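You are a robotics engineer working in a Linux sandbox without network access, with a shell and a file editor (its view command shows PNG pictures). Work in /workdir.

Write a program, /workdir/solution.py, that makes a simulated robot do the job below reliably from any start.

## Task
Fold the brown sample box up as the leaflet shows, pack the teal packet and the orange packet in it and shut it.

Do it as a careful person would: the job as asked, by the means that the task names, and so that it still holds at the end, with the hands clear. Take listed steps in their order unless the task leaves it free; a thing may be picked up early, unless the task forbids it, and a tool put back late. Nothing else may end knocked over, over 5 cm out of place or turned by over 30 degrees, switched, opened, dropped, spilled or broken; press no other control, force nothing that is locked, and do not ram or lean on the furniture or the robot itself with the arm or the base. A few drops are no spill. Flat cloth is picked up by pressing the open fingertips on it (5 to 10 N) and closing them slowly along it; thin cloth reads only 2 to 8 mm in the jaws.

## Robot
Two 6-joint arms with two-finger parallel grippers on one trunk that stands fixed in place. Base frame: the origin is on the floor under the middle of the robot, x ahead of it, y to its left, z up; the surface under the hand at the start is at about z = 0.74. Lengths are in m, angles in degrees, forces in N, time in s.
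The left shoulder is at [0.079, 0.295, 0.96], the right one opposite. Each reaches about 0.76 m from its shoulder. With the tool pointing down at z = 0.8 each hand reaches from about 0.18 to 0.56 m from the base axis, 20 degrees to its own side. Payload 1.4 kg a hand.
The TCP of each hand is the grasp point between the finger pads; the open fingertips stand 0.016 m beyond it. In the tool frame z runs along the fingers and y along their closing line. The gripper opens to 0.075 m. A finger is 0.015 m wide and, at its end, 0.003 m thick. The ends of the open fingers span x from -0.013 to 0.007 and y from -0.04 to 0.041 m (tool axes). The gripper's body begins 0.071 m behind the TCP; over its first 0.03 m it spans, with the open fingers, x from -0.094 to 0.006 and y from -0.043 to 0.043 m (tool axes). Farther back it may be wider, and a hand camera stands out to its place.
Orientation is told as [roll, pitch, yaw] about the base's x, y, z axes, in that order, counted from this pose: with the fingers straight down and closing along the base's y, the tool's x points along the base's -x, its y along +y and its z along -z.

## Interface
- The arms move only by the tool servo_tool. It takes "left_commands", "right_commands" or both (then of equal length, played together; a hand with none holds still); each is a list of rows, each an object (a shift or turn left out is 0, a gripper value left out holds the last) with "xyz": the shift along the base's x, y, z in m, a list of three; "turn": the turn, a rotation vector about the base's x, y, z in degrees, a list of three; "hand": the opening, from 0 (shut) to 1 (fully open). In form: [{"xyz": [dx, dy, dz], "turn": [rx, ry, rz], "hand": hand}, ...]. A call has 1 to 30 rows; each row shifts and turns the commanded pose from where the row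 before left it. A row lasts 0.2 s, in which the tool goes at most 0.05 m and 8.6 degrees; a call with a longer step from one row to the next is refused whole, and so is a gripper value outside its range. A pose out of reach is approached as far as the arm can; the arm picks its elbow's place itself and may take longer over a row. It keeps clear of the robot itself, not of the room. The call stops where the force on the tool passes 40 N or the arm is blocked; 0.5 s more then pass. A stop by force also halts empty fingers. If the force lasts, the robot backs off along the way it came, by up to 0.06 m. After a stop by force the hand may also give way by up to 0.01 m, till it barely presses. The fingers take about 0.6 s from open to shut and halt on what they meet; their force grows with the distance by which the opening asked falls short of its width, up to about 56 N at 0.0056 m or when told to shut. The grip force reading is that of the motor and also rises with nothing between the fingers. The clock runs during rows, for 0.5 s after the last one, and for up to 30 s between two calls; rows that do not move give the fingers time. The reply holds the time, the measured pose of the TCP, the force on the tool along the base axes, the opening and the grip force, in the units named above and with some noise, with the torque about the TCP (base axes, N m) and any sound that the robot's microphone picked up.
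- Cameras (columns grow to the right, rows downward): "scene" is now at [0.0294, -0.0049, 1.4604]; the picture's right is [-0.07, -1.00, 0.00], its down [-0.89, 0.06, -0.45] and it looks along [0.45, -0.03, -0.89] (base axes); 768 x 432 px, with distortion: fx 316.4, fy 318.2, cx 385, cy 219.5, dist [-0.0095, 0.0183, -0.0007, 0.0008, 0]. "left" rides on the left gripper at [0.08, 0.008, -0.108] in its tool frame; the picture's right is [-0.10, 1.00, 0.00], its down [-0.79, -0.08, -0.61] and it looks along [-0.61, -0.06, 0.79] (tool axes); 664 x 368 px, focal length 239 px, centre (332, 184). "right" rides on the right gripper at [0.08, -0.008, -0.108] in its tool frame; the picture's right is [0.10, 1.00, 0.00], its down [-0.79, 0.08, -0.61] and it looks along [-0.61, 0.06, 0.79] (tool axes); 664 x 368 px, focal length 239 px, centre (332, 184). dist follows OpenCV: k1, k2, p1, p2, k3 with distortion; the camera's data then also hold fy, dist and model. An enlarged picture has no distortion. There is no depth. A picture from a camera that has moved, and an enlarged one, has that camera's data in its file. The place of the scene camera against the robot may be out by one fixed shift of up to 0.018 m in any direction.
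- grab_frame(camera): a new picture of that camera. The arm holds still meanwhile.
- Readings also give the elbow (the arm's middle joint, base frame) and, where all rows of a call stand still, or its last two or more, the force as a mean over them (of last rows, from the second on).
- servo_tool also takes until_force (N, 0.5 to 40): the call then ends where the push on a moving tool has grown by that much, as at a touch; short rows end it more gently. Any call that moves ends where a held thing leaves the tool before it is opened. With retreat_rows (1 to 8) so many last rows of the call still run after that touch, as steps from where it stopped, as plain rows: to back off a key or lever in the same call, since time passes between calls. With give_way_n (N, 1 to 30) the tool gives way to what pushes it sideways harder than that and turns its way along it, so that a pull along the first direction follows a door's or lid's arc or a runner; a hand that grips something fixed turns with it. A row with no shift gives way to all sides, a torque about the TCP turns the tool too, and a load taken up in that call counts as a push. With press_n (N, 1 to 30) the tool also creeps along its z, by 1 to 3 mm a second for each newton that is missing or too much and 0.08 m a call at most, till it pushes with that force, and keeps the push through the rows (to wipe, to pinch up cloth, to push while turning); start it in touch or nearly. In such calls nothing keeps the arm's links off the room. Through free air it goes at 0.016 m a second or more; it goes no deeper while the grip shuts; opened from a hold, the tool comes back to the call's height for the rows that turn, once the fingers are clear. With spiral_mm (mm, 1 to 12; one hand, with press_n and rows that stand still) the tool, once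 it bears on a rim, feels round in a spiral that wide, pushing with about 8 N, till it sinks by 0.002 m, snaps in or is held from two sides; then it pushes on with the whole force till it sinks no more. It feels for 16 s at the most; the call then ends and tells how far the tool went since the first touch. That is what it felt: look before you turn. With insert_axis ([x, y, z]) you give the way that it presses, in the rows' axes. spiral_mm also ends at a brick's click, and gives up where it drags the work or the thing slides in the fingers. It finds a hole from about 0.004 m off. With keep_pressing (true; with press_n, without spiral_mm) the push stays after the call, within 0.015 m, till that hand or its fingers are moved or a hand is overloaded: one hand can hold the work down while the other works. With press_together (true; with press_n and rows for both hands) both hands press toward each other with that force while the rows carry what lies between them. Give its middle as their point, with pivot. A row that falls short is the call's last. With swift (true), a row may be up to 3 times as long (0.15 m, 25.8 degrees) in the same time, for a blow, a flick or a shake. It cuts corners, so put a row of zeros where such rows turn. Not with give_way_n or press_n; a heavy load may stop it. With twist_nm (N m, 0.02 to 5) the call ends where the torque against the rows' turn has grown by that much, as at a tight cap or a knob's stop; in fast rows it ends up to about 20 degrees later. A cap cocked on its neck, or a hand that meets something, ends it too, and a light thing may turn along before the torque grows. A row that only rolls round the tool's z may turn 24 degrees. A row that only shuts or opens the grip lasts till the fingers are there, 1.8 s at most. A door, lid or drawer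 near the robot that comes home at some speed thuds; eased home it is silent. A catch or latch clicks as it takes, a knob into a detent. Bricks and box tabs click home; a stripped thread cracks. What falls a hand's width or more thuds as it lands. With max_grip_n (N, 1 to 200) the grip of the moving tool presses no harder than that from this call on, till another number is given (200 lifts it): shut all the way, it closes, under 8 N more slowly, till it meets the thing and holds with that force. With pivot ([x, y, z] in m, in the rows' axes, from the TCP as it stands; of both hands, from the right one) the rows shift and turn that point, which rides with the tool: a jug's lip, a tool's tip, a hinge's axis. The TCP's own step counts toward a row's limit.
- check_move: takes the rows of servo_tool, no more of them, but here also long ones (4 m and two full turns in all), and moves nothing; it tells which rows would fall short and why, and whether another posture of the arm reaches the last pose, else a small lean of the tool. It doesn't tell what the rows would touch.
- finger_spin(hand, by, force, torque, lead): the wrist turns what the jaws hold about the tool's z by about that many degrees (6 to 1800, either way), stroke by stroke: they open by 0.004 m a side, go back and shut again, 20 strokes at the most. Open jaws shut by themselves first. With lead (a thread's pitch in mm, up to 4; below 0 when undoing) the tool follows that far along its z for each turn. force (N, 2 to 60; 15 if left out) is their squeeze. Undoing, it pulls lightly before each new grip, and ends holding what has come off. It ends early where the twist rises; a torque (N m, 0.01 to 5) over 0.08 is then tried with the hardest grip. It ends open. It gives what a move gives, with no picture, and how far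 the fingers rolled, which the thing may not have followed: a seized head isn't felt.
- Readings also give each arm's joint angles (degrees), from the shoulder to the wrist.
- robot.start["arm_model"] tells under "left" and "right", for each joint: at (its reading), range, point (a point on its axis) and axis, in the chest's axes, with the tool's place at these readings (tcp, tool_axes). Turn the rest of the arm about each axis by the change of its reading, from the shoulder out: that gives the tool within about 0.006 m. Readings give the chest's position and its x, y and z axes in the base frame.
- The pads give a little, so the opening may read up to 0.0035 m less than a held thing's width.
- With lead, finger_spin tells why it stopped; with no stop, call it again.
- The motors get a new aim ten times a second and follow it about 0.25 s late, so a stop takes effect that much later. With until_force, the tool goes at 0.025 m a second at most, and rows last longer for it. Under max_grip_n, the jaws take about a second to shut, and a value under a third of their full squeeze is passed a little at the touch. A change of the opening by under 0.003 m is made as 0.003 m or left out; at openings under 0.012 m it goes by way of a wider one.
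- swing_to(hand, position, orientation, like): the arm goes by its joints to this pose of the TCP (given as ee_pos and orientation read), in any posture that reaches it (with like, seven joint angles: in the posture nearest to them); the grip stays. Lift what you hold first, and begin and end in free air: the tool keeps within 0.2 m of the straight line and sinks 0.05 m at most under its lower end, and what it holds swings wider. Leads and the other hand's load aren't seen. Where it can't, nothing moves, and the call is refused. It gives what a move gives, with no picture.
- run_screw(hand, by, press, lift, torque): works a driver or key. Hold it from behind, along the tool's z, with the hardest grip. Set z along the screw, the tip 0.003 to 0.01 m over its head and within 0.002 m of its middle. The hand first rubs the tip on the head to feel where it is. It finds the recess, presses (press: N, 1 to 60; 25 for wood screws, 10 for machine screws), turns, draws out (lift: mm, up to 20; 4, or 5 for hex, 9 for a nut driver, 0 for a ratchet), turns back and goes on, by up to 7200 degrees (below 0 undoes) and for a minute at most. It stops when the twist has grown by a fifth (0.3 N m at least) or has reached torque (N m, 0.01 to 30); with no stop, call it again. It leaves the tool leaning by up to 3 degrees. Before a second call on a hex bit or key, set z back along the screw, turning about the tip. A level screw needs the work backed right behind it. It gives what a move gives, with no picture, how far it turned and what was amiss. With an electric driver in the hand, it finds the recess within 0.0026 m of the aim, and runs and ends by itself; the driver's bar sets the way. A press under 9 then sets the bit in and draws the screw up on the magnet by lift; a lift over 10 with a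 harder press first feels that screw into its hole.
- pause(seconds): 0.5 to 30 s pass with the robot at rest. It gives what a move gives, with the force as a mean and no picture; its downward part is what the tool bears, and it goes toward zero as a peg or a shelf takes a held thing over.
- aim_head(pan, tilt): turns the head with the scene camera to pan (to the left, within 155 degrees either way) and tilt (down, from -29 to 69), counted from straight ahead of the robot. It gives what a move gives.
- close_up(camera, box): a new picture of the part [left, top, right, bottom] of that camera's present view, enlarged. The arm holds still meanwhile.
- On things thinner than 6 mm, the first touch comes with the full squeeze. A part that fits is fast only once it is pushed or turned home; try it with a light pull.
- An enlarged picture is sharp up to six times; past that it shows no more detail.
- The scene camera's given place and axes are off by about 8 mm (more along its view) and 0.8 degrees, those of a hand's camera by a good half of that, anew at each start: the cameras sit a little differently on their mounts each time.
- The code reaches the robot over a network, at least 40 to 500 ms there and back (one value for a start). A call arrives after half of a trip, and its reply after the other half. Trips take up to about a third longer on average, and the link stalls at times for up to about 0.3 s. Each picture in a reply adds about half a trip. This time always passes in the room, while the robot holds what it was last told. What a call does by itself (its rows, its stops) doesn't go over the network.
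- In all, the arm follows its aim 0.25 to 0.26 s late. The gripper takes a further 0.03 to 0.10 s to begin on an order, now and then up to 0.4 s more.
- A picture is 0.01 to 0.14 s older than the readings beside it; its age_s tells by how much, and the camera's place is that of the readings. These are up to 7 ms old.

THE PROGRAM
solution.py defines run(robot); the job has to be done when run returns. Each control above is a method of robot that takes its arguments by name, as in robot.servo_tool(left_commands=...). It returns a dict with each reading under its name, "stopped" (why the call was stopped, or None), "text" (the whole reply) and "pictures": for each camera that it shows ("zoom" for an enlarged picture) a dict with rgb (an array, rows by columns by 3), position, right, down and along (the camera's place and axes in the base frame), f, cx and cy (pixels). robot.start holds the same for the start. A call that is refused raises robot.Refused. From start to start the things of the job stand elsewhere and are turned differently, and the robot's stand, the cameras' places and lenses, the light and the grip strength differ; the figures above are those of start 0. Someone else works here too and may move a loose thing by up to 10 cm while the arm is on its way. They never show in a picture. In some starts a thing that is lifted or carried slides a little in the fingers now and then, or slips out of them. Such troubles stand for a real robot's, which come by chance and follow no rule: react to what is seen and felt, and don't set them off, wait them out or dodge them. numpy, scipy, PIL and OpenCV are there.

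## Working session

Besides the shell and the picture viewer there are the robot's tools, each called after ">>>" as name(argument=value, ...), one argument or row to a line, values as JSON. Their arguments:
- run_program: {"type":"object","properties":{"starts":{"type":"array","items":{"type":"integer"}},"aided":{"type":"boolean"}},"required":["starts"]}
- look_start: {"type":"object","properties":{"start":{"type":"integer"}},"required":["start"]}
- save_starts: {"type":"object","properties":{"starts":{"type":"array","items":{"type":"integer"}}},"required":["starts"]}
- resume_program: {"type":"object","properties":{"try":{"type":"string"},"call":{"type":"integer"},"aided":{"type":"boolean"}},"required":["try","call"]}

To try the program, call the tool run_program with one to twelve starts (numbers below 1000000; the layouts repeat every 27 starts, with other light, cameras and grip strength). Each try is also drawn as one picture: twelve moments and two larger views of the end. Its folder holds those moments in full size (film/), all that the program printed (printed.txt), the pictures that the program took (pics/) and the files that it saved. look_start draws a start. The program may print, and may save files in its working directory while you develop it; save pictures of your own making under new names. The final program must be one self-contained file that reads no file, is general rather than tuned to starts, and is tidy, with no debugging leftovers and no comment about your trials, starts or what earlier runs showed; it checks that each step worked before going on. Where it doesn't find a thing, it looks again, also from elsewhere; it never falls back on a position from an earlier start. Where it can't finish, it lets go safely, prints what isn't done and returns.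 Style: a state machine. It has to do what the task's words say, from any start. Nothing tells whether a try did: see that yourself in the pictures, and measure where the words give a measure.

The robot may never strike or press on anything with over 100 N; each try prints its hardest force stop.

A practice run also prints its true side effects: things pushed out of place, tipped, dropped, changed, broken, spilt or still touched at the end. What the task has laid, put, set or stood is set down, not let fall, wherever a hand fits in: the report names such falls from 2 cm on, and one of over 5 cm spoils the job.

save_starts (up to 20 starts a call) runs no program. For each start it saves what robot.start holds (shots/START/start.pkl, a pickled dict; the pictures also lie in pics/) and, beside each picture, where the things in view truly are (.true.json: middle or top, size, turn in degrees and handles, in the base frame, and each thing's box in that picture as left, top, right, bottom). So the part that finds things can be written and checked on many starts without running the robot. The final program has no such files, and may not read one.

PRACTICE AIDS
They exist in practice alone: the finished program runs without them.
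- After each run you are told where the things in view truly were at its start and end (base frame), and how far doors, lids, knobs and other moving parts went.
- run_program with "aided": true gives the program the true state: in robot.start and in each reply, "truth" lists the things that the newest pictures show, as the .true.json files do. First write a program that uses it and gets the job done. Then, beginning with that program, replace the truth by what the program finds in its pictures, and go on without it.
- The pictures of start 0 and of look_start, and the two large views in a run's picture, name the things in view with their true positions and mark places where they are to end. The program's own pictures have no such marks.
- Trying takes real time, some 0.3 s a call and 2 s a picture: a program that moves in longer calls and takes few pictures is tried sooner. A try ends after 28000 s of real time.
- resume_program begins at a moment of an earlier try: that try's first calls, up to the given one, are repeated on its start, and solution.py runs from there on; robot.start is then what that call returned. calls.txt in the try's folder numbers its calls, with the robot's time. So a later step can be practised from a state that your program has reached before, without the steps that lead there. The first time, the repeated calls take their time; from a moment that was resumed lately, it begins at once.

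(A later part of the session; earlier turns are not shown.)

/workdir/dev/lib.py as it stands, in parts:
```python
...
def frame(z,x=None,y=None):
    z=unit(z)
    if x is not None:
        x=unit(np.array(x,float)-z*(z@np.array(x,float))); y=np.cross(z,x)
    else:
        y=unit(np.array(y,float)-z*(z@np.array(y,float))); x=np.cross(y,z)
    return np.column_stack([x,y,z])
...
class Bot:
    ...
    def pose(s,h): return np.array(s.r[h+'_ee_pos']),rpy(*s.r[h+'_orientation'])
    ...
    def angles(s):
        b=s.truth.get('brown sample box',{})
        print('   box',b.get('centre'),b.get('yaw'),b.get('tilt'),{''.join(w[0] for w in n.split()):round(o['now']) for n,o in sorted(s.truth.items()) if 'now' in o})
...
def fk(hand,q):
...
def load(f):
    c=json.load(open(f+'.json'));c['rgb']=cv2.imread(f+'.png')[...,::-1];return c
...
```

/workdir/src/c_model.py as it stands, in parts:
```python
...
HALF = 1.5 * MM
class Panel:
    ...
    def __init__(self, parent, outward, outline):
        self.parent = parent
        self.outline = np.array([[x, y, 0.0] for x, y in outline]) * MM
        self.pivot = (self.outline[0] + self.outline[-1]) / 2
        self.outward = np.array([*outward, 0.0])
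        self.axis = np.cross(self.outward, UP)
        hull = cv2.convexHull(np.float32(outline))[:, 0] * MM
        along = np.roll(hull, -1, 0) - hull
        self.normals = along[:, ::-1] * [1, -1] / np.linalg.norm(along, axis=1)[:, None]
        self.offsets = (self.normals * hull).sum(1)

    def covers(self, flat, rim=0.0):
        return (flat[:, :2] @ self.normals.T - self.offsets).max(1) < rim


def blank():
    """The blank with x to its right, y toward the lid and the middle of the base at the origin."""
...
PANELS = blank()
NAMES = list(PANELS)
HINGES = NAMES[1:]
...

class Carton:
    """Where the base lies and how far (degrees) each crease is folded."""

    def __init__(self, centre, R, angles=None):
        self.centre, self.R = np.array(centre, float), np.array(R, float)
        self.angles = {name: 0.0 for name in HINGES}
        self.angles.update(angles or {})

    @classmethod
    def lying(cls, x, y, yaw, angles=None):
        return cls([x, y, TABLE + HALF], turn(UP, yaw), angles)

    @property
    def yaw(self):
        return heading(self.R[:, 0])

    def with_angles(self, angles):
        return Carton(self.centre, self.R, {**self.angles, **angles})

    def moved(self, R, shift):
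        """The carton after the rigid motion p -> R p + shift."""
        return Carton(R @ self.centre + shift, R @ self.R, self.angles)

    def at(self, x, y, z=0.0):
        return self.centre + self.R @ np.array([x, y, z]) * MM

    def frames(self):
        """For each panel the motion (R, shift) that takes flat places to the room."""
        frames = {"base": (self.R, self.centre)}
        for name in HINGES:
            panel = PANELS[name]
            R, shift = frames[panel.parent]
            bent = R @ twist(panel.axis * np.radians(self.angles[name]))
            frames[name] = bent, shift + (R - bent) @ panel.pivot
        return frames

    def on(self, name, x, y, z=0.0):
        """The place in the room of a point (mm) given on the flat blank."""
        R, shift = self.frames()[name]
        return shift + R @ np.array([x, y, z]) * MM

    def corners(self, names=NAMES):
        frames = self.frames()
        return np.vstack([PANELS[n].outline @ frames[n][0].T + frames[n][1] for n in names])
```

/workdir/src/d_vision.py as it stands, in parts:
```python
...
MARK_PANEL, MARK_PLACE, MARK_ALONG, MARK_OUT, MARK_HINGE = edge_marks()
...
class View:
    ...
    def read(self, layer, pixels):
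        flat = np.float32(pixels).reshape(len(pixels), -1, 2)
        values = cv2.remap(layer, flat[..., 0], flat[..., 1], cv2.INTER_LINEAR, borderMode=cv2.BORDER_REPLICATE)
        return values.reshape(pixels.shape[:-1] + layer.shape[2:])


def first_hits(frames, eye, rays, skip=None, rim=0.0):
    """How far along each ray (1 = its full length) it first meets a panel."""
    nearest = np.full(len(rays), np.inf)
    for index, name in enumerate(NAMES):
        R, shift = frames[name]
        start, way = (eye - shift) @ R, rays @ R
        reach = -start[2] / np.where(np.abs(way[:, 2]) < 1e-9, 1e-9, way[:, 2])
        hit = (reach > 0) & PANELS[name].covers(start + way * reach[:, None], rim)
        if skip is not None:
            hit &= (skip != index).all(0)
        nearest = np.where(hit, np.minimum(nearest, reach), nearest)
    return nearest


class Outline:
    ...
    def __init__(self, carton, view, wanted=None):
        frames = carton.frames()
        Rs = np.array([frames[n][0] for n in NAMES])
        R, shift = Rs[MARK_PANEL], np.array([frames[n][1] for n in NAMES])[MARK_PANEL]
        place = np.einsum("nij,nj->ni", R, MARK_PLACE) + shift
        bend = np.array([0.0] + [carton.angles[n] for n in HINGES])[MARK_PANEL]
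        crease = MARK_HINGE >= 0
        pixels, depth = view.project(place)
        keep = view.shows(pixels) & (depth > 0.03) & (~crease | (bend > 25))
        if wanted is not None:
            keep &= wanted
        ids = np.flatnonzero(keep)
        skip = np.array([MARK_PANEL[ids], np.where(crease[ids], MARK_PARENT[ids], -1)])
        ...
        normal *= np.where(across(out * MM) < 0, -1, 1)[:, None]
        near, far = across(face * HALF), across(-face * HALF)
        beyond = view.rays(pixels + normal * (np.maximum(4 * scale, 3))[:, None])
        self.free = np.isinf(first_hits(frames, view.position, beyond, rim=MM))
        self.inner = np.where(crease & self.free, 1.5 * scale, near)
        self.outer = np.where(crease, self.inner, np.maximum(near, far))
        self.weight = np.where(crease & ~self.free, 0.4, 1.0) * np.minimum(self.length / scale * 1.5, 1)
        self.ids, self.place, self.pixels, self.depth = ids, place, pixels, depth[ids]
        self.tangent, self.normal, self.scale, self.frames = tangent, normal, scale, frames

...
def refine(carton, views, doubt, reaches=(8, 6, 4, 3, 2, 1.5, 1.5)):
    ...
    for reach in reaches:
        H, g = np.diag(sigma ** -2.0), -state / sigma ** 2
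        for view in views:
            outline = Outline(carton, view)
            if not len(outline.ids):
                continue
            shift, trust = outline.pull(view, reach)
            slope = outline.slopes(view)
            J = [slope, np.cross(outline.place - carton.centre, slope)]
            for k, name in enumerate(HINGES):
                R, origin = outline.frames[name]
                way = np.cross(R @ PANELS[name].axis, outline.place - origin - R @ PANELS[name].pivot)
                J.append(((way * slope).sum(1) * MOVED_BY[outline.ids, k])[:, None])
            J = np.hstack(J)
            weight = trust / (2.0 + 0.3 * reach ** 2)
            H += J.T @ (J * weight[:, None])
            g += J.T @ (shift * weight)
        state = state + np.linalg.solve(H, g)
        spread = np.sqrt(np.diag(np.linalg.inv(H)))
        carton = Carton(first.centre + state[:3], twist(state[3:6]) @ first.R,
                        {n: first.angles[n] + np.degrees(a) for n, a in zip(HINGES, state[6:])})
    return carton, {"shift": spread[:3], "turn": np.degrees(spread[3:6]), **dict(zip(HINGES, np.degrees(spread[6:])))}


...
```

```bash
cd /workdir; cat > src/a_head.py <<'E'
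import itertools
import math

import cv2
import numpy as np
from scipy.optimize import least_squares
from scipy.spatial import ConvexHull
from scipy.spatial.transform import Rotation

UP = np.array([0.0, 0.0, 1.0])
TABLE = 0.74
MM = 0.001


class Trouble(Exception):
    """A step did not go as planned."""


# ---------------------------------------------------------------- geometry

def unit(v):
    v = np.asarray(v, float)
    return v / np.linalg.norm(v)


def twist(vector):
    return cv2.Rodrigues(np.array(vector, float))[0]


def twist_of(R):
    return Rotation.from_matrix(R).as_rotvec()


def turn(axis, degrees):
    return twist(unit(axis) * np.radians(degrees))


def heading(v):
    return np.degrees(np.arctan2(v[1], v[0]))


def toward(degrees):
    return turn(UP, degrees)[:, 0]


def wrap(degrees):
    return (degrees + 180.0) % 360.0 - 180.0


def axes(z, y):
    """Tool axes with the fingers along z, closing as nearly along y as can be."""
    z = unit(z)
    y = unit(y - z * (z @ np.asarray(y, float)))
    return np.column_stack([np.cross(y, z), y, z])


def steps(start, end, size):
    """Even steps of at most that size, with both ends."""
    return np.linspace(start, end, 1 + max(1, math.ceil(np.abs(np.subtract(end, start)).max() / size)))


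class Pose:
    """A place with axes, or the rigid motion that leads there."""

    def __init__(self, p=(0, 0, 0), R=np.eye(3)):
        self.p, self.R = np.array(p, float), np.array(R, float)

    @classmethod
    def about(cls, point, axis, degrees):
        R = turn(axis, degrees)
        return cls(point - R @ point, R)

    def __call__(self, points):
        return np.asarray(points) @ self.R.T + self.p

    def __matmul__(self, other):
        return Pose(self(other.p), self.R @ other.R)

    def __add__(self, shift):
        return Pose(self.p + shift, self.R)

    def inverse(self):
        return Pose(-self.p @ self.R, self.R.T)

    def back(self, distance):
        return self + -distance * self.R[:, 2]

    def apart(self, other):
        """Distance (m) and angle (degrees) to another pose."""
        cosine = ((self.R * other.R).sum() - 1) / 2
        return np.linalg.norm(self.p - other.p), math.degrees(math.acos(min(1.0, max(-1.0, cosine))))

    def line_to(self, other, size=8 * MM):
        """Poses along the straight way to another, without this one."""
        distance, angle = self.apart(other)
        spin = twist_of(other.R @ self.R.T)
        return [Pose(self.p + (other.p - self.p) * t, twist(spin * t) @ self.R)
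                for t in steps(0, 1, 1 / max(distance / size, angle / 4, 1))[1:]]
E
cat > src/b_arm.py <<'E'


# ---------------------------------------------------------------- the arms

UPPER_ARM, FOREARM, WRIST, ELBOW_SET = 0.264, 0.25225, 0.074, 103.755
WRIST_IN_TOOL = np.array([-0.044, 0.0, -0.16625])
LOWEST = np.array([-120, -88, 14, -88, -88, -118.0])
HIGHEST = np.array([120, 118, 175, 88, 88, 118.0])
FRICTION_LAG = np.array([0.25, 0.85, 0.55, 0.5, 0.5, 0.35])
TIP = 16 * MM
WIDE = 75 * MM


class Solid:
    """A convex piece of the hand, from rectangles (z, x from, x to, y from, y to) in mm along the tool."""

    def __init__(self, *sections):
        self.corners = np.array([[x, y, z] for z, x0, x1, y0, y1 in sections
                                 for x in (x0, x1) for y in (y0, y1)]) * MM
        self.planes = np.unique(ConvexHull(self.corners).equations.round(6), axis=0)
        self.skin = np.unique(np.vstack([steps(a, b, 12 * MM) for a, b in itertools.combinations(self.corners, 2)
                                         if (np.abs(np.array([a, b]) @ self.planes[:, :3].T + self.planes[:, 3])
                                             < 1e-5).all(0).sum() > 1]).round(4), axis=0)

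    def gap(self, points):
        return (self.planes[:, :3] @ points.T + self.planes[:, 3:]).max(0).min(initial=1.0)


FINGER = [Solid((16, -5, 7, 0, 3), (-19, -38, 7, 0, 15.7)), Solid((-19, -38, 7, 0, 15.7), (-71, -94, 7, 0, 35))]
BODY = [Solid((-71, -94, 6, -43, 43), (-101, -94, 6, -43, 43)),
        Solid((-101, -94, -12, -31, 31), (-118, -94, -12, -31, 31)),
        Solid((-118, -75, -13, -31, 31), (-200, -75, -13, -31, 31)),
        Solid((-90, 62, 100, -24, 24), (-130, 62, 100, -24, 24)),
        Solid((-105, -13, 70, -16, 16), (-130, -13, 70, -16, 16))]
FINGER_SKIN, BODY_SKIN = (np.vstack([solid.skin for solid in solids]) for solids in (FINGER, BODY))


def hand_skin(pose, opening):
    finger = FINGER_SKIN + [0, opening / 2, 0]
    return pose(np.vstack([finger, finger * [1, -1, 1], BODY_SKIN]))


def hand_gaps(pose, opening, points):
    """How far the points keep from the fingers and from the rest of the hand."""
    local = (points - pose.p) @ pose.R
    local = local[(np.abs(local - [0, 0, -0.09]) < [0.14, 0.11, 0.15]).all(1)]
    beside = np.column_stack([local[:, 0], np.abs(local[:, 1]) - opening / 2, local[:, 2]])
    return min(solid.gap(beside) for solid in FINGER), min(solid.gap(local) for solid in BODY)


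def tips_at(point, R):
    """The tool pose that has the middle of the fingertips at the point."""
    return Pose(point, R).back(TIP)


def spare(joints):
    """Degrees left to the nearest joint limit."""
    return -99.0 if joints is None else min((joints - LOWEST).min(), (HIGHEST - joints).min())


class Arm:
    """One arm: its kinematics, the errors found in its readings, and what it was last told.

    Joints (degrees) are azimuth, shoulder, elbow, wrist pitch, wrist side and roll, as they read.
    Poses are true ones unless they are called read.
    """

    def __init__(self, name, reply):
        self.name = name
        self.side = 1 if name == "left" else -1
        self.foot = np.array([0.06, 0.3 * self.side, 0.96])
        self.errors = np.zeros(6)
        self.mount = Pose()
        self.edges = np.array([-FRICTION_LAG, FRICTION_LAG])
        self.take(reply)
        self.opening = self.width
        self.forget_aim()

    def take(self, reply):
        turned = Rotation.from_euler("xyz", reply[self.name + "_orientation"], degrees=True).as_matrix()
        self.read = Pose(reply[self.name + "_ee_pos"], turned @ np.diag([-1.0, 1.0, -1.0]))
        self.joints = self.solve(self.read, stretch=True)
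        self.pose = self.pose_of(self.joints)
        self.width = reply[self.name + "_gripper_width"]

    def forget_aim(self):
        self.aim, self.wanted, self.way = self.read, self.joints, np.zeros(6)

    @property
    def goal(self):
        return self.pose_of(self.wanted)

    def chain(self, joints):
        """Elbow, end of the forearm, wrist centre and tool pose."""
        azimuth, shoulder, elbow, pitch, side, roll = np.radians(joints)
        ahead = np.array([math.cos(azimuth), math.sin(azimuth), 0.0])
        left = np.array([-ahead[1], ahead[0], 0.0])

        def rising(angle):
            return ahead * math.cos(angle) + UP * math.sin(angle)

        slope = math.pi / 2 - shoulder - elbow - pitch
        first = self.foot + 0.02 * ahead + UPPER_ARM * rising(math.pi / 2 - shoulder)
        second = first + FOREARM * rising(math.radians(ELBOW_SET) - shoulder - elbow)
        centre = second + WRIST * rising(slope)
        z = rising(slope) * math.cos(side) + left * math.sin(side)
        x, y = rising(slope - math.pi / 2), left * math.cos(side) - rising(slope) * math.sin(side)
        R = np.array([x * math.cos(roll) + y * math.sin(roll), y * math.cos(roll) - x * math.sin(roll), z]).T
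        return first, second, centre, Pose(centre - R @ WRIST_IN_TOOL, R)

    def solve(self, pose, stretch=False):
        """The joints for a read pose, or None where it is too far."""
        w = pose(WRIST_IN_TOOL) - self.foot
        azimuth = math.atan2(w[1], w[0])
        ahead = np.array([math.cos(azimuth), math.sin(azimuth), 0.0])
        x, y, z = pose.R.T
        side = math.asin(min(1.0, max(-1.0, z[1] * ahead[0] - z[0] * ahead[1])))
        slope = math.atan2(z[2], z @ ahead)
        slope -= 2 * math.pi * (slope > math.pi / 2)
        out, high = w @ ahead - 0.02 - WRIST * math.cos(slope), w[2] - WRIST * math.sin(slope)
        span = math.hypot(out, high)
        cosine = (UPPER_ARM ** 2 + span ** 2 - FOREARM ** 2) / (2 * UPPER_ARM * span)
        if cosine > 1 and not stretch:
            return None
        upper = math.atan2(high, out) + math.acos(min(1.0, cosine))
        fore = math.atan2(high - UPPER_ARM * math.sin(upper), out - UPPER_ARM * math.cos(upper))
        plain = ahead * math.sin(slope) - UP * math.cos(slope)
        set_off = math.radians(ELBOW_SET - 90)
        return np.degrees([azimuth, math.pi / 2 - upper, set_off + upper - fore, fore - set_off - slope, side,
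                           math.atan2(-y @ plain, x @ plain)])

    def pose_of(self, joints):
        return self.chain(joints + self.errors)[3]

    def joints_for(self, pose):
        joints = self.solve(pose)
        return None if joints is None else joints - self.errors

    def links(self, joints):
        """Points along the middle of the forearm and wrist."""
        elbow, end, centre, _ = self.chain(joints + self.errors)
        return np.vstack([np.linspace(elbow, end, 7), np.linspace(end, centre, 3)[1:]])

    def row_to(self, joints):
        """The row that brings the arm to these joints, led ahead by what friction holds back."""
        self.way = np.clip(self.way + (joints - self.wanted) / 0.15, -1, 1)
        self.wanted = joints
        lead = self.edges.mean(0) + self.way * (self.edges[1] - self.edges[0]) / 2
        before, self.aim = self.aim, self.chain(np.clip(joints + lead, LOWEST, HIGHEST))[3]
        return {"xyz": (self.aim.p - before.p).tolist(),
                "turn": np.degrees(twist_of(self.aim.R @ before.R.T)).tolist()}

    def learn_lag(self):
        """In free air: note how far each joint stopped short, and turn those that went too far."""
        lag = self.solve(self.aim, stretch=True) - self.joints
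        for edge, sign in zip(self.edges, (-1, 1)):
            sliding = self.way * sign > 0.9
            edge[sliding] = np.clip(lag, sign * FRICTION_LAG - 1.2, sign * FRICTION_LAG + 1.2)[sliding]
        short = self.wanted - self.joints
        self.way = np.where(np.abs(short) > 0.07, np.sign(short), 0.8 * self.way)
E
python - <<'E'
import re
s=open('/workdir/src/c_model.py').read()
i=s.index('class Carton:')
s=s[:i]+'''class Carton:
    """Where the base lies and how far (degrees) each crease is folded."""

    def __init__(self, pose, angles=None):
        self.pose = pose
        self.angles = {**dict.fromkeys(HINGES, 0.0), **(angles or {})}
        self.frames = {"base": pose}
        for name in HINGES:
            panel = PANELS[name]
            self.frames[name] = self.frames[panel.parent] @ Pose.about(panel.pivot, panel.axis, self.angles[name])

    @classmethod
    def lying(cls, x, y, yaw, angles=None):
        return cls(Pose([x, y, TABLE + HALF], turn(UP, yaw)), angles)

    @property
    def yaw(self):
        return heading(self.pose.R[:, 0])

    def bent(self, angles):
        return Carton(self.pose, {**self.angles, **angles})

    def moved(self, motion):
        return Carton(motion @ self.pose, self.angles)

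    def at(self, x, y, z=0.0):
        return self.on("base", x, y, z)

    def on(self, name, x, y, z=0.0):
        """The place in the room of a point (mm) given on the flat blank."""
        return self.frames[name](np.array([x, y, z]) * MM)

    def hinge(self, name):
        """The middle and the axis of a crease in the room."""
        return self.frames[name](PANELS[name].pivot), self.frames[name].R @ PANELS[name].axis

    def corners(self, names=NAMES):
        return np.vstack([self.frames[n](PANELS[n].outline) for n in names])

    def dots(self, names=NAMES):
        return np.vstack([self.frames[n](PANELS[n].dots) for n in names])
'''
s=s.replace('''        self.offsets = (self.normals * hull).sum(1)
''','''        self.offsets = (self.normals * hull).sum(1)
        low, high = self.outline.min(0), self.outline.max(0)
        grid = np.array([[x, y, 0.0] for x in steps(low[0], high[0], 7 * MM) for y in steps(low[1], high[1], 7 * MM)])
        rim = [steps(a, b, 5 * MM) for a, b in zip(self.outline, self.outline[1:])]
        self.dots = np.vstack([grid[self.covers(grid, -MM)], *rim])
''')
open('/workdir/src/c_model.py','w').write(s)
s=open('/workdir/src/d_vision.py').read()
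s=s.replace('''        R, shift = frames[name]
        start, way = (eye - shift) @ R, rays @ R''','''        frame = frames[name]
        start, way = (eye - frame.p) @ frame.R, rays @ frame.R''')
s=s.replace('''        frames = carton.frames()
        Rs = np.array([frames[n][0] for n in NAMES])
        R, shift = Rs[MARK_PANEL], np.array([frames[n][1] for n in NAMES])[MARK_PANEL]
''','''        frames = carton.frames
        R = np.array([frames[n].R for n in NAMES])[MARK_PANEL]
        shift = np.array([frames[n].p for n in NAMES])[MARK_PANEL]
''')
s=s.replace('self.tangent, self.normal, self.scale, self.frames = tangent, normal, scale, frames','self.tangent, self.normal, self.scale = tangent, normal, scale')
s=s.replace('outline.place - carton.centre','outline.place - carton.pose.p')
s=s.replace('''                R, origin = outline.frames[name]
                way = np.cross(R @ PANELS[name].axis, outline.place - origin - R @ PANELS[name].pivot)
''','''                pivot, axis = carton.hinge(name)
                way = np.cross(axis, outline.place - pivot)
''')
s=s.replace('Carton(first.centre + state[:3], twist(state[3:6]) @ first.R,','Carton(Pose(first.pose.p + state[:3], twist(state[3:6]) @ first.pose.R),')
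open('/workdir/src/d_vision.py','w').write(s)
E
cat > /tmp/t4.py <<'E'
exec(open('/workdir/dev/dv.py').read())
sys.path.insert(0,'/workdir/dev');import lib
st=pickle.load(open('/workdir/shots/0/start.pkl','rb'))
for h in('left','right'):
    a=Arm(h,st);print(a.joints,a.pose.apart(a.read))
    rng=np.random.default_rng(0);w=0
    for k in range(300):
        q=rng.uniform([-60,-20,20,-80,-80,-110],[60,80,120,80,80,110]);P=a.pose_of(q);p,R=lib.fk(h,q)
        w=max(w,np.abs(P.p-p).max(),np.abs(P.R-R).max())
        if np.abs(a.joints_for(P)-q).max()>1e-4: print(q,a.joints_for(P))
    print(w)
c=Carton.lying(.35,0,-90);d=c.dots();print(d.shape,FINGER_SKIN.shape,BODY_SKIN.shape)
P=tips_at([.35,0,.75],axes(-UP,[0,1,0]))
import timeit
for f in(lambda:hand_gaps(P,.02,d),lambda:a.joints_for(P),lambda:a.pose_of(q),lambda:Carton.lying(.3,0,0),lambda:c.dots(),lambda:hand_skin(P,.02),lambda:a.links(q)): print(round(timeit.timeit(f,number=200)/200*1e6),end=' us; ')
print(hand_gaps(P,.02,d))
E
OMP_NUM_THREADS=1 python /tmp/t4.py; sed -n 1,12p runs/022_start0/calls.txt; python -c "
import pickle;s=pickle.load(open('/workdir/shots/0/start.pkl','rb'));print(s['pictures']['left'].keys(),s['pictures']['scene'].keys())"
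```

```text
[-14.1007  23.2509  82.7226  73.372   -0.1471 -13.8999] (np.float64(6.206335383118183e-17), 1.2074182697257333e-06)
[ 16.4354   6.9787  24.0974 -77.3556  50.1232  90.8062] [ 16.4354   6.9787  24.0974 282.6444  50.1232  90.8062]
[-24.0346  22.2687  22.832  -60.1147  27.2999  32.3817] [-24.0346  22.2687  22.832  299.8853  27.2999  32.3817]
[  8.4822 -10.6155  59.138  -68.2014  -3.8133 -15.7213] [  8.4822 -10.6155  59.138  291.7986  -3.8133 -15.7213]
[ 53.2413  -0.0702  71.2174 -76.1579 -53.8611  84.3521] [ 53.2413  -0.0702  71.2174 283.8421 -53.8611  84.3521]
[  2.38    22.6721  24.0618 -48.9556  71.2039 -74.2347] [  2.38    22.6721  24.0618 311.0444  71.2039 -74.2347]
[ 54.0162 -16.9468  26.611  -75.5495  26.5511 -61.5488] [-125.9838   -4.3206   35.3334   34.8724  -26.5511  118.4512]
[ 11.9168 -17.1714  53.9811 -79.9645  -2.794   23.7601] [-168.0832  -25.71     51.7528   17.1119    2.794  -156.2399]
[-54.0607   6.6399  26.6212 -73.3506   8.4369 -69.5563] [-54.0607   6.6399  26.6212 286.6494   8.4369 -69.5563]
[ 35.4447  24.1121  24.0762 -49.8953 -65.4956 -36.6644] [ 35.4447  24.1121  24.0762 310.1047 -65.4956 -36.6644]
[ 48.8023 -18.6645  80.3717 -64.4284  59.6007 101.2545] [ 48.8023 -18.6645  80.3717 295.5716  59.6007 101.2545]
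[ 34.2882   9.3538  25.6349 -42.0717   7.3515  83.089 ] [ 34.2882   9.3538  25.6349 317.9283   7.3515  83.089 ]
[ 55.1266  -3.6533  28.8368 -31.1857  22.8317 -50.6861] [ 55.1266  -3.6533  28.8368 328.8143  22.8317 -50.6861]
[ -2.2912  -0.353   46.9962 -73.2122  13.0529 -16.6694] [ -2.2912  -0.353   46.9962 286.7878  13.0529 -16.6694]
[-50.9763 -17.4534  41.5303 -58.2102  47.1093 -76.6415] [129.0237 -14.7501  42.546    6.3375 -47.1093 103.3585]
[-53.7454   2.2703  28.3319 -55.899  -60.0128 -27.8742] [-53.7454   2.2703  28.3319 304.101  -60.0128 -27.8742]
[ -31.4191  -19.5591   23.2912   78.4086  -40.7769 -101.0179] [148.5809  -0.845   37.0128 241.6915  40.7769  78.9821]
[ 51.5261  12.4342  51.9961 -75.244   32.1453 -86.2397] [ 51.5261  12.4342  51.9961 284.756   32.1453 -86.2397]
[-54.2379  45.6338  21.1885 -71.6155 -76.2942  16.0887] [-54.2379  45.6338  21.1885 288.3845 -76.2942  16.0887]
[ -1.3009  -8.6458  23.3535 -24.2886  53.8609  -6.5637] [178.6991  -6.5587  26.1488 -10.0093 -53.8609 173.4363]
[-20.6225  27.8105  22.7457 -56.4998  50.299   38.6715] [-20.6225  27.8105  22.7457 303.5002  50.299   38.6715]
4.440892098500626e-16
[36.0555 24.4782 80.9547 73.7576 -0.5871 35.9514] (np.float64(1.3877787807814457e-17), 0.0)
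[ 16.4354   6.9787  24.0974 -77.3556  50.1232  90.8062] [ 16.4354   6.9787  24.0974 282.6444  50.1232  90.8062]
[-24.0346  22.2687  22.832  -60.1147  27.2999  32.3817] [-24.0346  22.2687  22.832  299.8853  27.2999  32.3817]
[  8.4822 -10.6155  59.138  -68.2014  -3.8133 -15.7213] [  8.4822 -10.6155  59.138  291.7986  -3.8133 -15.7213]
[ 53.2413  -0.0702  71.2174 -76.1579 -53.8611  84.3521] [ 53.2413  -0.0702  71.2174 283.8421 -53.8611  84.3521]
[  2.38    22.6721  24.0618 -48.9556  71.2039 -74.2347] [  2.38    22.6721  24.0618 311.0444  71.2039 -74.2347]
[ 54.0162 -16.9468  26.611  -75.5495  26.5511 -61.5488] [-125.9838   -4.3206   35.3334   34.8724  -26.5511  118.4512]
[ 11.9168 -17.1714  53.9811 -79.9645  -2.794   23.7601] [-168.0832  -25.71     51.7528   17.1119    2.794  -156.2399]
[-54.0607   6.6399  26.6212 -73.3506   8.4369 -69.5563] [-54.0607   6.6399  26.6212 286.6494   8.4369 -69.5563]
[ 35.4447  24.1121  24.0762 -49.8953 -65.4956 -36.6644] [ 35.4447  24.1121  24.0762 310.1047 -65.4956 -36.6644]
[ 48.8023 -18.6645  80.3717 -64.4284  59.6007 101.2545] [ 48.8023 -18.6645  80.3717 295.5716  59.6007 101.2545]
[ 34.2882   9.3538  25.6349 -42.0717   7.3515  83.089 ] [ 34.2882   9.3538  25.6349 317.9283   7.3515  83.089 ]
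[ 55.1266  -3.6533  28.8368 -31.1857  22.8317 -50.6861] [ 55.1266  -3.6533  28.8368 328.8143  22.8317 -50.6861]
[ -2.2912  -0.353   46.9962 -73.2122  13.0529 -16.6694] [ -2.2912  -0.353   46.9962 286.7878  13.0529 -16.6694]
[-50.9763 -17.4534  41.5303 -58.2102  47.1093 -76.6415] [129.0237 -14.7501  42.546    6.3375 -47.1093 103.3585]
[-53.7454   2.2703  28.3319 -55.899  -60.0128 -27.8742] [-53.7454   2.2703  28.3319 304.101  -60.0128 -27.8742]
[ -31.4191  -19.5591   23.2912   78.4086  -40.7769 -101.0179] [148.5809  -0.845   37.0128 241.6915  40.7769  78.9821]
[ 51.5261  12.4342  51.9961 -75.244   32.1453 -86.2397] [ 51.5261  12.4342  51.9961 284.756   32.1453 -86.2397]
[-54.2379  45.6338  21.1885 -71.6155 -76.2942  16.0887] [-54.2379  45.6338  21.1885 288.3845 -76.2942  16.0887]
[ -1.3009  -8.6458  23.3535 -24.2886  53.8609  -6.5637] [178.6991  -6.5587  26.1488 -10.0093 -53.8609 173.4363]
[-20.6225  27.8105  22.7457 -56.4998  50.299   38.6715] [-20.6225  27.8105  22.7457 303.5002  50.299   38.6715]
4.440892098500626e-16
(2255, 3) (76, 3) (296, 3)
193 us; 14 us; 37 us; 201 us; 65 us; 13 us; 52 us; (np.float64(0.008500000000000077), np.float64(0.09550000000000007))
1 3.1 s servo_tool
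2 9.2 s servo_tool
3 9.6 s grab_frame
4 10.9 s servo_tool
5 13.8 s servo_tool
6 14.1 s grab_frame
7 15.5 s servo_tool
8 18.7 s servo_tool
9 19.7 s servo_tool
10 20.0 s grab_frame
11 21.4 s servo_tool
12 24.1 s servo_tool
dict_keys(['position', 'right', 'down', 'along', 'f', 'cx', 'cy', 'age_s', 'rgb']) dict_keys(['position', 'right', 'down', 'along', 'f', 'cx', 'cy', 'fy', 'dist', 'model', 'age_s', 'rgb'])
```

```bash
cd /workdir; cat > dev/s1.py <<'E'
def run(robot):
    import pickle
    for h,s in(('left',1),('right',-1)):
        r=robot.swing_to(hand=h,position=[.25,.5*s,.97],orientation=[0,0,40*s]);print(r['stopped'],r[h+'_ee_pos'],r[h+'_orientation'],r[h+'_joint angles'],r['time_s'])
    robot.aim_head(pan=0,tilt=58)
    r=robot.grab_frame(camera='scene')
    z=robot.close_up(camera='scene',box=[192,90,576,306])
    pickle.dump((r['pictures']['scene'],z['pictures']['zoom'],r['truth']),open('survey.pkl','wb'))
E
cp dev/s1.py solution.py
```

```text
(no output)
```

>>> run_program(
  starts=[2,11,13,18,19,23],
  aided=true,
)

```text
start 2: the program ran to its end; ended at 6 s after 5 calls; force stops 0; side effects: none; picture: runs/023_start2/film.png
truly, at the start (base frame, m): brown sample box middle [0.452, -0.204, 0.741], turned -88.0 degrees; teal packet middle [0.411, 0.045, 0.749], turned -56.0 degrees; brown sample box inside top [0.453, -0.204, 0.743], turned -88.0 degrees; orange packet middle [0.56, -0.015, 0.749], turned 22.0 degrees; spool of white cord middle [0.55, 0.16, 0.763], turned 180.0 degrees; brown sample box left front ear middle [0.361, -0.112, 0.741], turned to -0.0 degrees (shut 90.0, open 0.0); brown sample box left side middle [0.448, -0.108, 0.741], turned to -0.0 degrees (shut 90.0, open 0.0); brown sample box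 right front ear middle [0.368, -0.303, 0.741], turned to -0.0 degrees (shut 90.0, open 0.0); brown sample box left back ear middle [0.533, -0.105, 0.741], turned to 0.0 degrees (shut 90.0, open 0.0); brown sample box wall top middle [0.339, -0.209, 0.741], turned to -0.0 degrees (shut 90.0, open 0.0); brown sample box front wall middle [0.366, -0.207, 0.741], turned to -0.0 degrees (shut 90.0, open 0.0); brown sample box inner wall middle [0.312, -0.21, 0.741], turned to -0.0 degrees (shut 90.0, open 0.0); brown sample box right side middle [0.455, -0.3, 0.741], turned to -0.0 degrees (shut 90.0, open 0.0); brown sample box left lid wing middle [0.617, -0.113, 0.741], turned to 0.0 degrees (shut 90.0, open 0.0); brown sample box back wall middle [0.537, -0.201, 0.741], turned to -0.0 degrees (shut 90.0, open 0.0); brown sample box right back ear middle [0.541, -0.296, 0.741], turned to 0.0 degrees (shut 90.0, open 0.0)
truly, at the end (base frame, m): brown sample box middle [0.452, -0.204, 0.741], turned -88.0 degrees; teal packet middle [0.411, 0.045, 0.749], turned -56.0 degrees; brown sample box inside top [0.453, -0.204, 0.743], turned -88.0 degrees; orange packet middle [0.56, -0.015, 0.749], turned 22.0 degrees; brown sample box right front ear middle [0.368, -0.303, 0.741], turned to -0.0 degrees (shut 90.0, open 0.0); brown sample box right side middle [0.455, -0.3, 0.741], turned to -0.0 degrees (shut 90.0, open 0.0); brown sample box inner wall middle [0.312, -0.21, 0.741], turned to -0.0 degrees (shut 90.0, open 0.0); brown sample box wall top middle [0.339, -0.209, 0.741], turned to -0.0 degrees (shut 90.0, open 0.0); brown sample box front wall middle [0.366, -0.207, 0.741], turned to -0.0 degrees (shut 90.0, open 0.0); blue shorts middle [0.594, 0.43, 0.773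], its own corners (two of the hem, then the upper outer ends) [[0.548, 0.441, 0.741], [0.557, 0.312, 0.741], [0.662, 0.312, 0.746], [0.687, 0.46, 0.742]], the middle of its top edge [0.614, 0.355, 0.741], 18% lying open; brown sample box right back ear middle [0.541, -0.296, 0.741], turned to 0.0 degrees (shut 90.0, open 0.0)
truly, parts that move: brown sample box left front ear turns from 90 (shut) to 0 (open) degrees: -0 at the start, -0 to -0 on the way, -0 at the end; brown sample box left side turns from 90 (shut) to 0 (open) degrees: -0 at the start, -0 to -0 on the way, -0 at the end; brown sample box right front ear turns from 90 (shut) to 0 (open) degrees: -0 at the start, -0 to -0 on the way, -0 at the end; brown sample box left back ear turns from 90 (shut) to 0 (open) degrees: 0 at the start, 0 to 0 on the way, 0 at the end; brown sample box wall top turns from 90 (shut) to 0 (open) degrees: -0 at the start, -0 to -0 on the way, -0 at the end; brown sample box front wall turns from 90 (shut) to 0 (open) degrees: -0 at the start, -0 to -0 on the way, -0 at the end; brown sample box inner wall turns from 90 (shut) to 0 (open) degrees: -0 at the start, -0 to -0 on the way, -0 at the end; brown sample box right side turns from 90 (shut) to 0 (open) degrees: -0 at the start, -0 to -0 on the way, -0 at the end
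None [0.2522, 0.5037, 0.9672] [0.5, -0.1, 40.0] [-45.5, 11.2, 0.0, 95.1, 73.5, 90.5, -5.5] 1.9
None [0.2517, -0.5044, 0.9687] [-0.4, -0.1, -39.8] [-45.7, 11.1, 0.0, 94.9, 73.8, 90.4, -5.9] 3.3

start 11: the program ran to its end; ended at 4 s after 5 calls; force stops 0; side effects: none; picture: runs/023_start11/film.png
truly, at the start (base frame, m): brown sample box middle [0.458, -0.091, 0.741], turned -76.0 degrees; teal packet middle [0.525, 0.123, 0.749], turned 29.0 degrees; brown sample box inside top [0.46, -0.091, 0.743], turned -76.0 degrees; orange packet middle [0.68, 0.1, 0.749], turned -12.0 degrees; brown sample box inner wall middle [0.322, -0.124, 0.741], turned to -0.0 degrees (shut 90.0, open 0.0); brown sample box wall top middle [0.348, -0.118, 0.741], turned to -0.0 degrees (shut 90.0, open 0.0); brown sample box front wall middle [0.375, -0.111, 0.741], turned to -0.0 degrees (shut 90.0, open 0.0); brown sample box right front ear middle [0.396, -0.204, 0.741], turned to -0.0 degrees (shut 90.0, open 0.0); brown sample box left front ear middle [0.351, -0.019, 0.741], turned to -0.0 degrees (shut 90.0, open 0.0); brown sample box right side middle [0.481, -0.184, 0.741], turned to -0.0 degrees (shut 90.0, open 0.0); brown sample box left side middle [0.436, 0.002, 0.741], turned to -0.0 degrees (shut 90.0, open 0.0); brown sample box back wall middle [0.542, -0.071, 0.741], turned to -0.0 degrees (shut 90.0, open 0.0); brown sample box right back ear middle [0.564, -0.164, 0.741], turned to 0.0 degrees (shut 90.0, open 0.0); brown sample box left back ear middle [0.519, 0.022, 0.741], turned to 0.0 degrees (shut 90.0, open 0.0); blue shorts middle [0.594, 0.48, 0.773], its own corners (two of the hem, then the upper outer ends) [[0.548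, 0.491, 0.741], [0.557, 0.362, 0.741], [0.662, 0.362, 0.746], [0.687, 0.51, 0.742]], the middle of its top edge [0.614, 0.405, 0.741], 18% lying open; brown sample box lid middle [0.62, -0.052, 0.741], turned to -0.0 degrees (shut 90.0, open 0.0)
truly, at the end (base frame, m): brown sample box middle [0.458, -0.091, 0.741], turned -76.0 degrees; teal packet middle [0.525, 0.123, 0.749], turned 29.0 degrees; brown sample box inside top [0.46, -0.091, 0.743], turned -76.0 degrees; orange packet middle [0.68, 0.1, 0.749], turned -12.0 degrees; brown sample box right front ear middle [0.396, -0.204, 0.741], turned to -0.0 degrees (shut 90.0, open 0.0); blue shorts middle [0.594, 0.48, 0.773], its own corners (two of the hem, then the upper outer ends) [[0.548, 0.491, 0.741], [0.557, 0.362, 0.741], [0.662, 0.362, 0.746], [0.687, 0.51, 0.742]], the middle of its top edge [0.614, 0.405, 0.741], 18% lying open; brown sample box inner wall middle [0.322, -0.124, 0.741], turned to -0.0 degrees (shut 90.0, open 0.0); brown sample box right side middle [0.481, -0.184, 0.741], turned to -0.0 degrees (shut 90.0, open 0.0); brown sample box wall top middle [0.348, -0.118, 0.741], turned to -0.0 degrees (shut 90.0, open 0.0)
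truly, parts that move: brown sample box inner wall turns from 90 (shut) to 0 (open) degrees: -0 at the start, -0 to -0 on the way, -0 at the end; brown sample box wall top turns from 90 (shut) to 0 (open) degrees: -0 at the start, -0 to -0 on the way, -0 at the end; brown sample box front wall turns from 90 (shut) to 0 (open) degrees: -0 at the start, -0 to -0 on the way, -0 at the end; brown sample box right front ear turns from 90 (shut) to 0 (open) degrees: -0 at the start, -0 to -0 on the way, -0 at the end; brown sample box left front ear turns from 90 (shut) to 0 (open) degrees: -0 at the start, -0 to -0 on the way, -0 at the end; brown sample box right side turns from 90 (shut) to 0 (open) degrees: -0 at the start, -0 to -0 on the way, -0 at the end; brown sample box left side turns from 90 (shut) to 0 (open) degrees: -0 at the start, -0 to -0 on the way, -0 at the end; brown sample box back wall turns from 90 (shut) to 0 (open) degrees: -0 at the start, -0 to -0 on the way, -0 at the end
None [0.2466, 0.4963, 0.9709] [0.3, 0.6, 39.0] [-45.2, 9.8, 0.0, 96.2, 74.6, 90.4, -6.3] 0.9
None [0.2517, -0.502, 0.9678] [-0.5, 0.2, -40.2] [-45.4, 11.1, 0.0, 95.2, 73.9, 90.5, -5.1] 2.5

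start 13: the program ran to its end; ended at 6 s after 5 calls; force stops 0; side effects: none; picture: runs/023_start13/film.png
truly, at the start (base frame, m): brown sample box middle [0.469, -0.024, 0.741], turned -106.0 degrees; teal packet middle [0.388, 0.238, 0.749], turned 107.0 degrees; brown sample box inside top [0.471, -0.025, 0.743], turned -106.0 degrees; orange packet middle [0.502, 0.136, 0.749], turned 89.0 degrees; brown sample box right front ear middle [0.359, -0.093, 0.741], turned to -0.0 degrees (shut 90.0, open 0.0); brown sample box wall top middle [0.36, 0.006, 0.741], turned to -0.0 degrees (shut 90.0, open 0.0); brown sample box inner wall middle [0.334, 0.013, 0.741], turned to 0.0 degrees (shut 90.0, open 0.0); brown sample box front wall middle [0.386, -0.001, 0.741], turned to -0.0 degrees (shut 90.0, open 0.0); brown sample box right side middle [0.443, -0.117, 0.741], turned to -0.0 degrees (shut 90.0, open 0.0); brown sample box left front ear middle [0.411, 0.091, 0.741], turned to -0.0 degrees (shut 90.0, open 0.0); brown sample box right back ear middle [0.525, -0.139, 0.741], turned to 0.0 degrees (shut 90.0, open 0.0); brown sample box left side middle [0.495, 0.068, 0.741], turned to -0.0 degrees (shut 90.0, open 0.0); brown sample box back wall middle [0.552, -0.048, 0.741], turned to -0.0 degrees (shut 90.0, open 0.0); blue shorts middle [0.494, 0.58, 0.773], its own corners (two of the hem, then the upper outer ends) [[0.449, 0.591, 0.741], [0.457, 0.462, 0.741], [0.562, 0.462, 0.746], [0.587, 0.611, 0.742]], the middle of its top edge [0.514, 0.505, 0.741], 18% lying open; brown sample box left back ear middle [0.577, 0.045, 0.741], turned to 0.0 degrees (shut 90.0, open 0.0); spool of white cord middle [0.45, 0.31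, 0.763], turned 180.0 degrees
truly, at the end (base frame, m): brown sample box middle [0.469, -0.024, 0.741], turned -106.0 degrees; teal packet middle [0.388, 0.238, 0.749], turned 107.0 degrees; brown sample box inside top [0.471, -0.025, 0.743], turned -106.0 degrees; orange packet middle [0.502, 0.136, 0.749], turned 89.0 degrees; blue shorts middle [0.494, 0.58, 0.773], its own corners (two of the hem, then the upper outer ends) [[0.449, 0.591, 0.741], [0.457, 0.462, 0.741], [0.562, 0.462, 0.746], [0.587, 0.611, 0.742]], the middle of its top edge [0.514, 0.505, 0.741], 18% lying open; spool of white cord middle [0.45, 0.31, 0.763], turned 180.0 degrees
truly, parts that move: brown sample box right front ear turns from 90 (shut) to 0 (open) degrees: -0 at the start, -0 to -0 on the way, -0 at the end; brown sample box wall top turns from 90 (shut) to 0 (open) degrees: -0 at the start, -0 to -0 on the way, -0 at the end; brown sample box inner wall turns from 90 (shut) to 0 (open) degrees: 0 at the start, 0 to 0 on the way, 0 at the end; brown sample box front wall turns from 90 (shut) to 0 (open) degrees: -0 at the start, -0 to -0 on the way, -0 at the end; brown sample box right side turns from 90 (shut) to 0 (open) degrees: -0 at the start, -0 to -0 on the way, -0 at the end; brown sample box left front ear turns from 90 (shut) to 0 (open) degrees: -0 at the start, -0 to -0 on the way, -0 at the end; brown sample box right back ear turns from 90 (shut) to 0 (open) degrees: 0 at the start, 0 to 0 on the way, 0 at the end; brown sample box left side turns from 90 (shut) to 0 (open) degrees: -0 at the start, -0 to -0 on the way, -0 at the end
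None [0.2464, 0.4969, 0.9714] [0.3, 0.4, 39.3] [-45.3, 9.6, 0.0, 96.2, 74.6, 90.4, -6.1] 1.1
None [0.2533, -0.5044, 0.9679] [-0.7, -0.3, -40.1] [-45.4, 11.3, 0.0, 94.9, 73.5, 90.7, -5.3] 3.0

start 18: the program ran to its end; ended at 4 s after 5 calls; force stops 0; side effects: none; picture: runs/023_start18/film.png
truly, at the start (base frame, m): brown sample box middle [0.468, -0.132, 0.741], turned -109.0 degrees; teal packet middle [0.429, 0.073, 0.749], turned 155.0 degrees; brown sample box inside top [0.469, -0.132, 0.743], turned -109.0 degrees; orange packet middle [0.534, 0.067, 0.749], turned -131.0 degrees; brown sample box right front ear middle [0.354, -0.193, 0.741], turned to -0.0 degrees (shut 90.0, open 0.0); brown sample box right side middle [0.437, -0.222, 0.741], turned to -0.0 degrees (shut 90.0, open 0.0); brown sample box front wall middle [0.387, -0.104, 0.741], turned to -0.0 degrees (shut 90.0, open 0.0); brown sample box wall top middle [0.361, -0.095, 0.741], turned to -0.0 degrees (shut 90.0, open 0.0); brown sample box inner wall middle [0.335, -0.086, 0.741], turned to -0.0 degrees (shut 90.0, open 0.0); brown sample box right back ear middle [0.517, -0.25, 0.741], turned to 0.0 degrees (shut 90.0, open 0.0); brown sample box left front ear middle [0.416, -0.013, 0.741], turned to -0.0 degrees (shut 90.0, open 0.0); brown sample box back wall middle [0.549, -0.16, 0.741], turned to -0.0 degrees (shut 90.0, open 0.0); brown sample box left side middle [0.499, -0.041, 0.741], turned to -0.0 degrees (shut 90.0, open 0.0); brown sample box right lid wing middle [0.6, -0.267, 0.741], turned to 0.0 degrees (shut 90.0, open 0.0); brown sample box left back ear middle [0.58, -0.069, 0.741], turned to 0.0 degrees (shut 90.0, open 0.0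); brown sample box lid middle [0.625, -0.186, 0.741], turned to -0.0 degrees (shut 90.0, open 0.0)
truly, at the end (base frame, m): brown sample box middle [0.468, -0.132, 0.741], turned -109.0 degrees; teal packet middle [0.429, 0.073, 0.749], turned 155.0 degrees; brown sample box inside top [0.469, -0.132, 0.743], turned -109.0 degrees; orange packet middle [0.534, 0.067, 0.749], turned -131.0 degrees; brown sample box right front ear middle [0.354, -0.193, 0.741], turned to -0.0 degrees (shut 90.0, open 0.0); brown sample box right side middle [0.437, -0.222, 0.741], turned to -0.0 degrees (shut 90.0, open 0.0); blue shorts middle [0.594, 0.48, 0.773], its own corners (two of the hem, then the upper outer ends) [[0.548, 0.491, 0.741], [0.557, 0.362, 0.741], [0.662, 0.362, 0.746], [0.687, 0.51, 0.742]], the middle of its top edge [0.614, 0.405, 0.741], 18% lying open; brown sample box right back ear middle [0.517, -0.25, 0.741], turned to 0.0 degrees (shut 90.0, open 0.0)
truly, parts that move: brown sample box right front ear turns from 90 (shut) to 0 (open) degrees: -0 at the start, -0 to -0 on the way, -0 at the end; brown sample box right side turns from 90 (shut) to 0 (open) degrees: -0 at the start, -0 to -0 on the way, -0 at the end; brown sample box front wall turns from 90 (shut) to 0 (open) degrees: -0 at the start, -0 to -0 on the way, -0 at the end; brown sample box wall top turns from 90 (shut) to 0 (open) degrees: -0 at the start, -0 to -0 on the way, -0 at the end; brown sample box inner wall turns from 90 (shut) to 0 (open) degrees: -0 at the start, -0 to -0 on the way, -0 at the end; brown sample box right back ear turns from 90 (shut) to 0 (open) degrees: 0 at the start, 0 to 0 on the way, 0 at the end; brown sample box left front ear turns from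 90 (shut) to 0 (open) degrees: -0 at the start, -0 to -0 on the way, -0 at the end; brown sample box back wall turns from 90 (shut) to 0 (open) degrees: -0 at the start, -0 to -0 on the way, -0 at the end
None [0.2489, 0.5006, 0.9746] [0.4, -0.7, 39.4] [-45.5, 9.5, 0.0, 95.3, 74.4, 90.3, -6.1] 1.0
None [0.2525, -0.5012, 0.9681] [0.1, 0.2, -40.1] [-45.4, 11.1, 0.0, 95.1, 74.0, 89.9, -5.3] 2.5

start 19: the program ran to its end; ended at 5 s after 5 calls; force stops 0; side effects: none; picture: runs/023_start19/film.png
truly, at the start (base frame, m): brown sample box middle [0.267, -0.008, 0.741], turned -96.0 degrees; teal packet middle [0.292, 0.201, 0.749], turned 68.0 degrees; brown sample box inside top [0.268, -0.008, 0.743], turned -96.0 degrees; orange packet middle [0.509, 0.177, 0.749], turned 118.0 degrees; brown sample box right side middle [0.257, -0.103, 0.741], turned to -0.0 degrees (shut 90.0, open 0.0); brown sample box back wall middle [0.352, -0.017, 0.741], turned to -0.0 degrees (shut 90.0, open 0.0); brown sample box right back ear middle [0.342, -0.112, 0.741], turned to 0.0 degrees (shut 90.0, open 0.0); brown sample box front wall middle [0.181, 0.001, 0.741], turned to -0.0 degrees (shut 90.0, open 0.0); brown sample box right front ear middle [0.17, -0.094, 0.741], turned to -0.0 degrees (shut 90.0, open 0.0); spool of white cord middle [0.4, 0.26, 0.763], turned 180.0 degrees; brown sample box left side middle [0.276, 0.087, 0.741], turned to -0.0 degrees (shut 90.0, open 0.0); brown sample box left back ear middle [0.361, 0.078, 0.741], turned to 0.0 degrees (shut 90.0, open 0.0); brown sample box left front ear middle [0.189, 0.096, 0.741], turned to -0.0 degrees (shut 90.0, open 0.0); brown sample box lid middle [0.432, -0.025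, 0.741], turned to -0.0 degrees (shut 90.0, open 0.0); brown sample box right lid wing middle [0.426, -0.109, 0.741], turned to 0.0 degrees (shut 90.0, open 0.0); brown sample box left lid wing middle [0.443, 0.059, 0.741], turned to 0.0 degrees (shut 90.0, open 0.0)
truly, at the end (base frame, m): brown sample box middle [0.267, -0.008, 0.741], turned -96.0 degrees; teal packet middle [0.292, 0.201, 0.749], turned 68.0 degrees; brown sample box inside top [0.268, -0.008, 0.743], turned -96.0 degrees; orange packet middle [0.509, 0.177, 0.749], turned 118.0 degrees; blue shorts middle [0.444, 0.531, 0.773], its own corners (two of the hem, then the upper outer ends) [[0.398, 0.541, 0.741], [0.407, 0.412, 0.741], [0.512, 0.412, 0.746], [0.537, 0.561, 0.742]], the middle of its top edge [0.464, 0.455, 0.741], 18% lying open; spool of white cord middle [0.4, 0.26, 0.763], turned 180.0 degrees
truly, parts that move: brown sample box right side turns from 90 (shut) to 0 (open) degrees: -0 at the start, -0 to -0 on the way, -0 at the end; brown sample box back wall turns from 90 (shut) to 0 (open) degrees: -0 at the start, -0 to -0 on the way, -0 at the end; brown sample box right back ear turns from 90 (shut) to 0 (open) degrees: 0 at the start, 0 to 0 on the way, 0 at the end; brown sample box front wall turns from 90 (shut) to 0 (open) degrees: -0 at the start, -0 to -0 on the way, -0 at the end; brown sample box right front ear turns from 90 (shut) to 0 (open) degrees: -0 at the start, -0 to -0 on the way, -0 at the end; brown sample box left side turns from 90 (shut) to 0 (open) degrees: -0 at the start, -0 to -0 on the way, -0 at the end; brown sample box left back ear turns from 90 (shut) to 0 (open) degrees: 0 at the start, 0 to 0 on the way, 0 at the end; brown sample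 box left front ear turns from 90 (shut) to 0 (open) degrees: -0 at the start, -0 to -0 on the way, -0 at the end
None [0.2485, 0.499, 0.9715] [0.6, -0.1, 40.3] [-45.4, 9.9, 0.0, 95.8, 74.2, 90.6, -5.1] 1.4
None [0.2534, -0.5053, 0.9663] [-1.0, -0.4, -40.0] [-45.3, 11.3, 0.0, 95.1, 73.1, 91.0, -5.3] 3.4

start 23: the program ran to its end; ended at 4 s after 5 calls; force stops 0; side effects: none; picture: runs/023_start23/film.png
truly, at the start (base frame, m): brown sample box middle [0.487, -0.067, 0.741], turned 58.0 degrees; teal packet middle [0.31, 0.184, 0.749], turned 74.0 degrees; brown sample box inside top [0.485, -0.066, 0.743], turned 58.0 degrees; orange packet middle [0.458, 0.167, 0.749], turned -11.0 degrees; blue shorts middle [0.444, 0.531, 0.773], its own corners (two of the hem, then the upper outer ends) [[0.398, 0.541, 0.741], [0.407, 0.412, 0.741], [0.512, 0.412, 0.746], [0.537, 0.561, 0.742]], the middle of its top edge [0.464, 0.455, 0.741], 18% lying open; spool of white cord middle [0.4, 0.26, 0.763], turned 180.0 degrees; brown sample box left side middle [0.437, -0.148, 0.741], turned to -0.0 degrees (shut 90.0, open 0.0); brown sample box left front ear middle [0.511, -0.194, 0.741], turned to -0.0 degrees (shut 90.0, open 0.0); brown sample box left back ear middle [0.364, -0.104, 0.741], turned to 0.0 degrees (shut 90.0, open 0.0)
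truly, at the end (base frame, m): brown sample box middle [0.487, -0.067, 0.741], turned 58.0 degrees; teal packet middle [0.31, 0.184, 0.749], turned 74.0 degrees; brown sample box inside top [0.485, -0.066, 0.743], turned 58.0 degrees; orange packet middle [0.458, 0.167, 0.749], turned -11.0 degrees; blue shorts middle [0.444, 0.531, 0.773], its own corners (two of the hem, then the upper outer ends) [[0.398, 0.541, 0.741], [0.407, 0.412, 0.741], [0.512, 0.412, 0.746], [0.537, 0.561, 0.742]], the middle of its top edge [0.464, 0.455, 0.741], 18% lying open; spool of white cord middle [0.4, 0.26, 0.763], turned 180.0 degrees
truly, parts that move: brown sample box left side turns from 90 (shut) to 0 (open) degrees: -0 at the start, -0 to -0 on the way, -0 at the end; brown sample box left front ear turns from 90 (shut) to 0 (open) degrees: -0 at the start, -0 to -0 on the way, -0 at the end; brown sample box left back ear turns from 90 (shut) to 0 (open) degrees: 0 at the start, 0 to 0 on the way, 0 at the end
None [0.2491, 0.5006, 0.9748] [0.5, -0.4, 39.3] [-45.4, 9.9, 0.0, 94.9, 74.7, 90.4, -6.1] 1.1
None [0.2487, -0.5007, 0.9746] [-0.5, -0.6, -39.5] [-45.6, 9.6, 0.0, 95.2, 74.5, 90.4, -6.1] 2.2
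```

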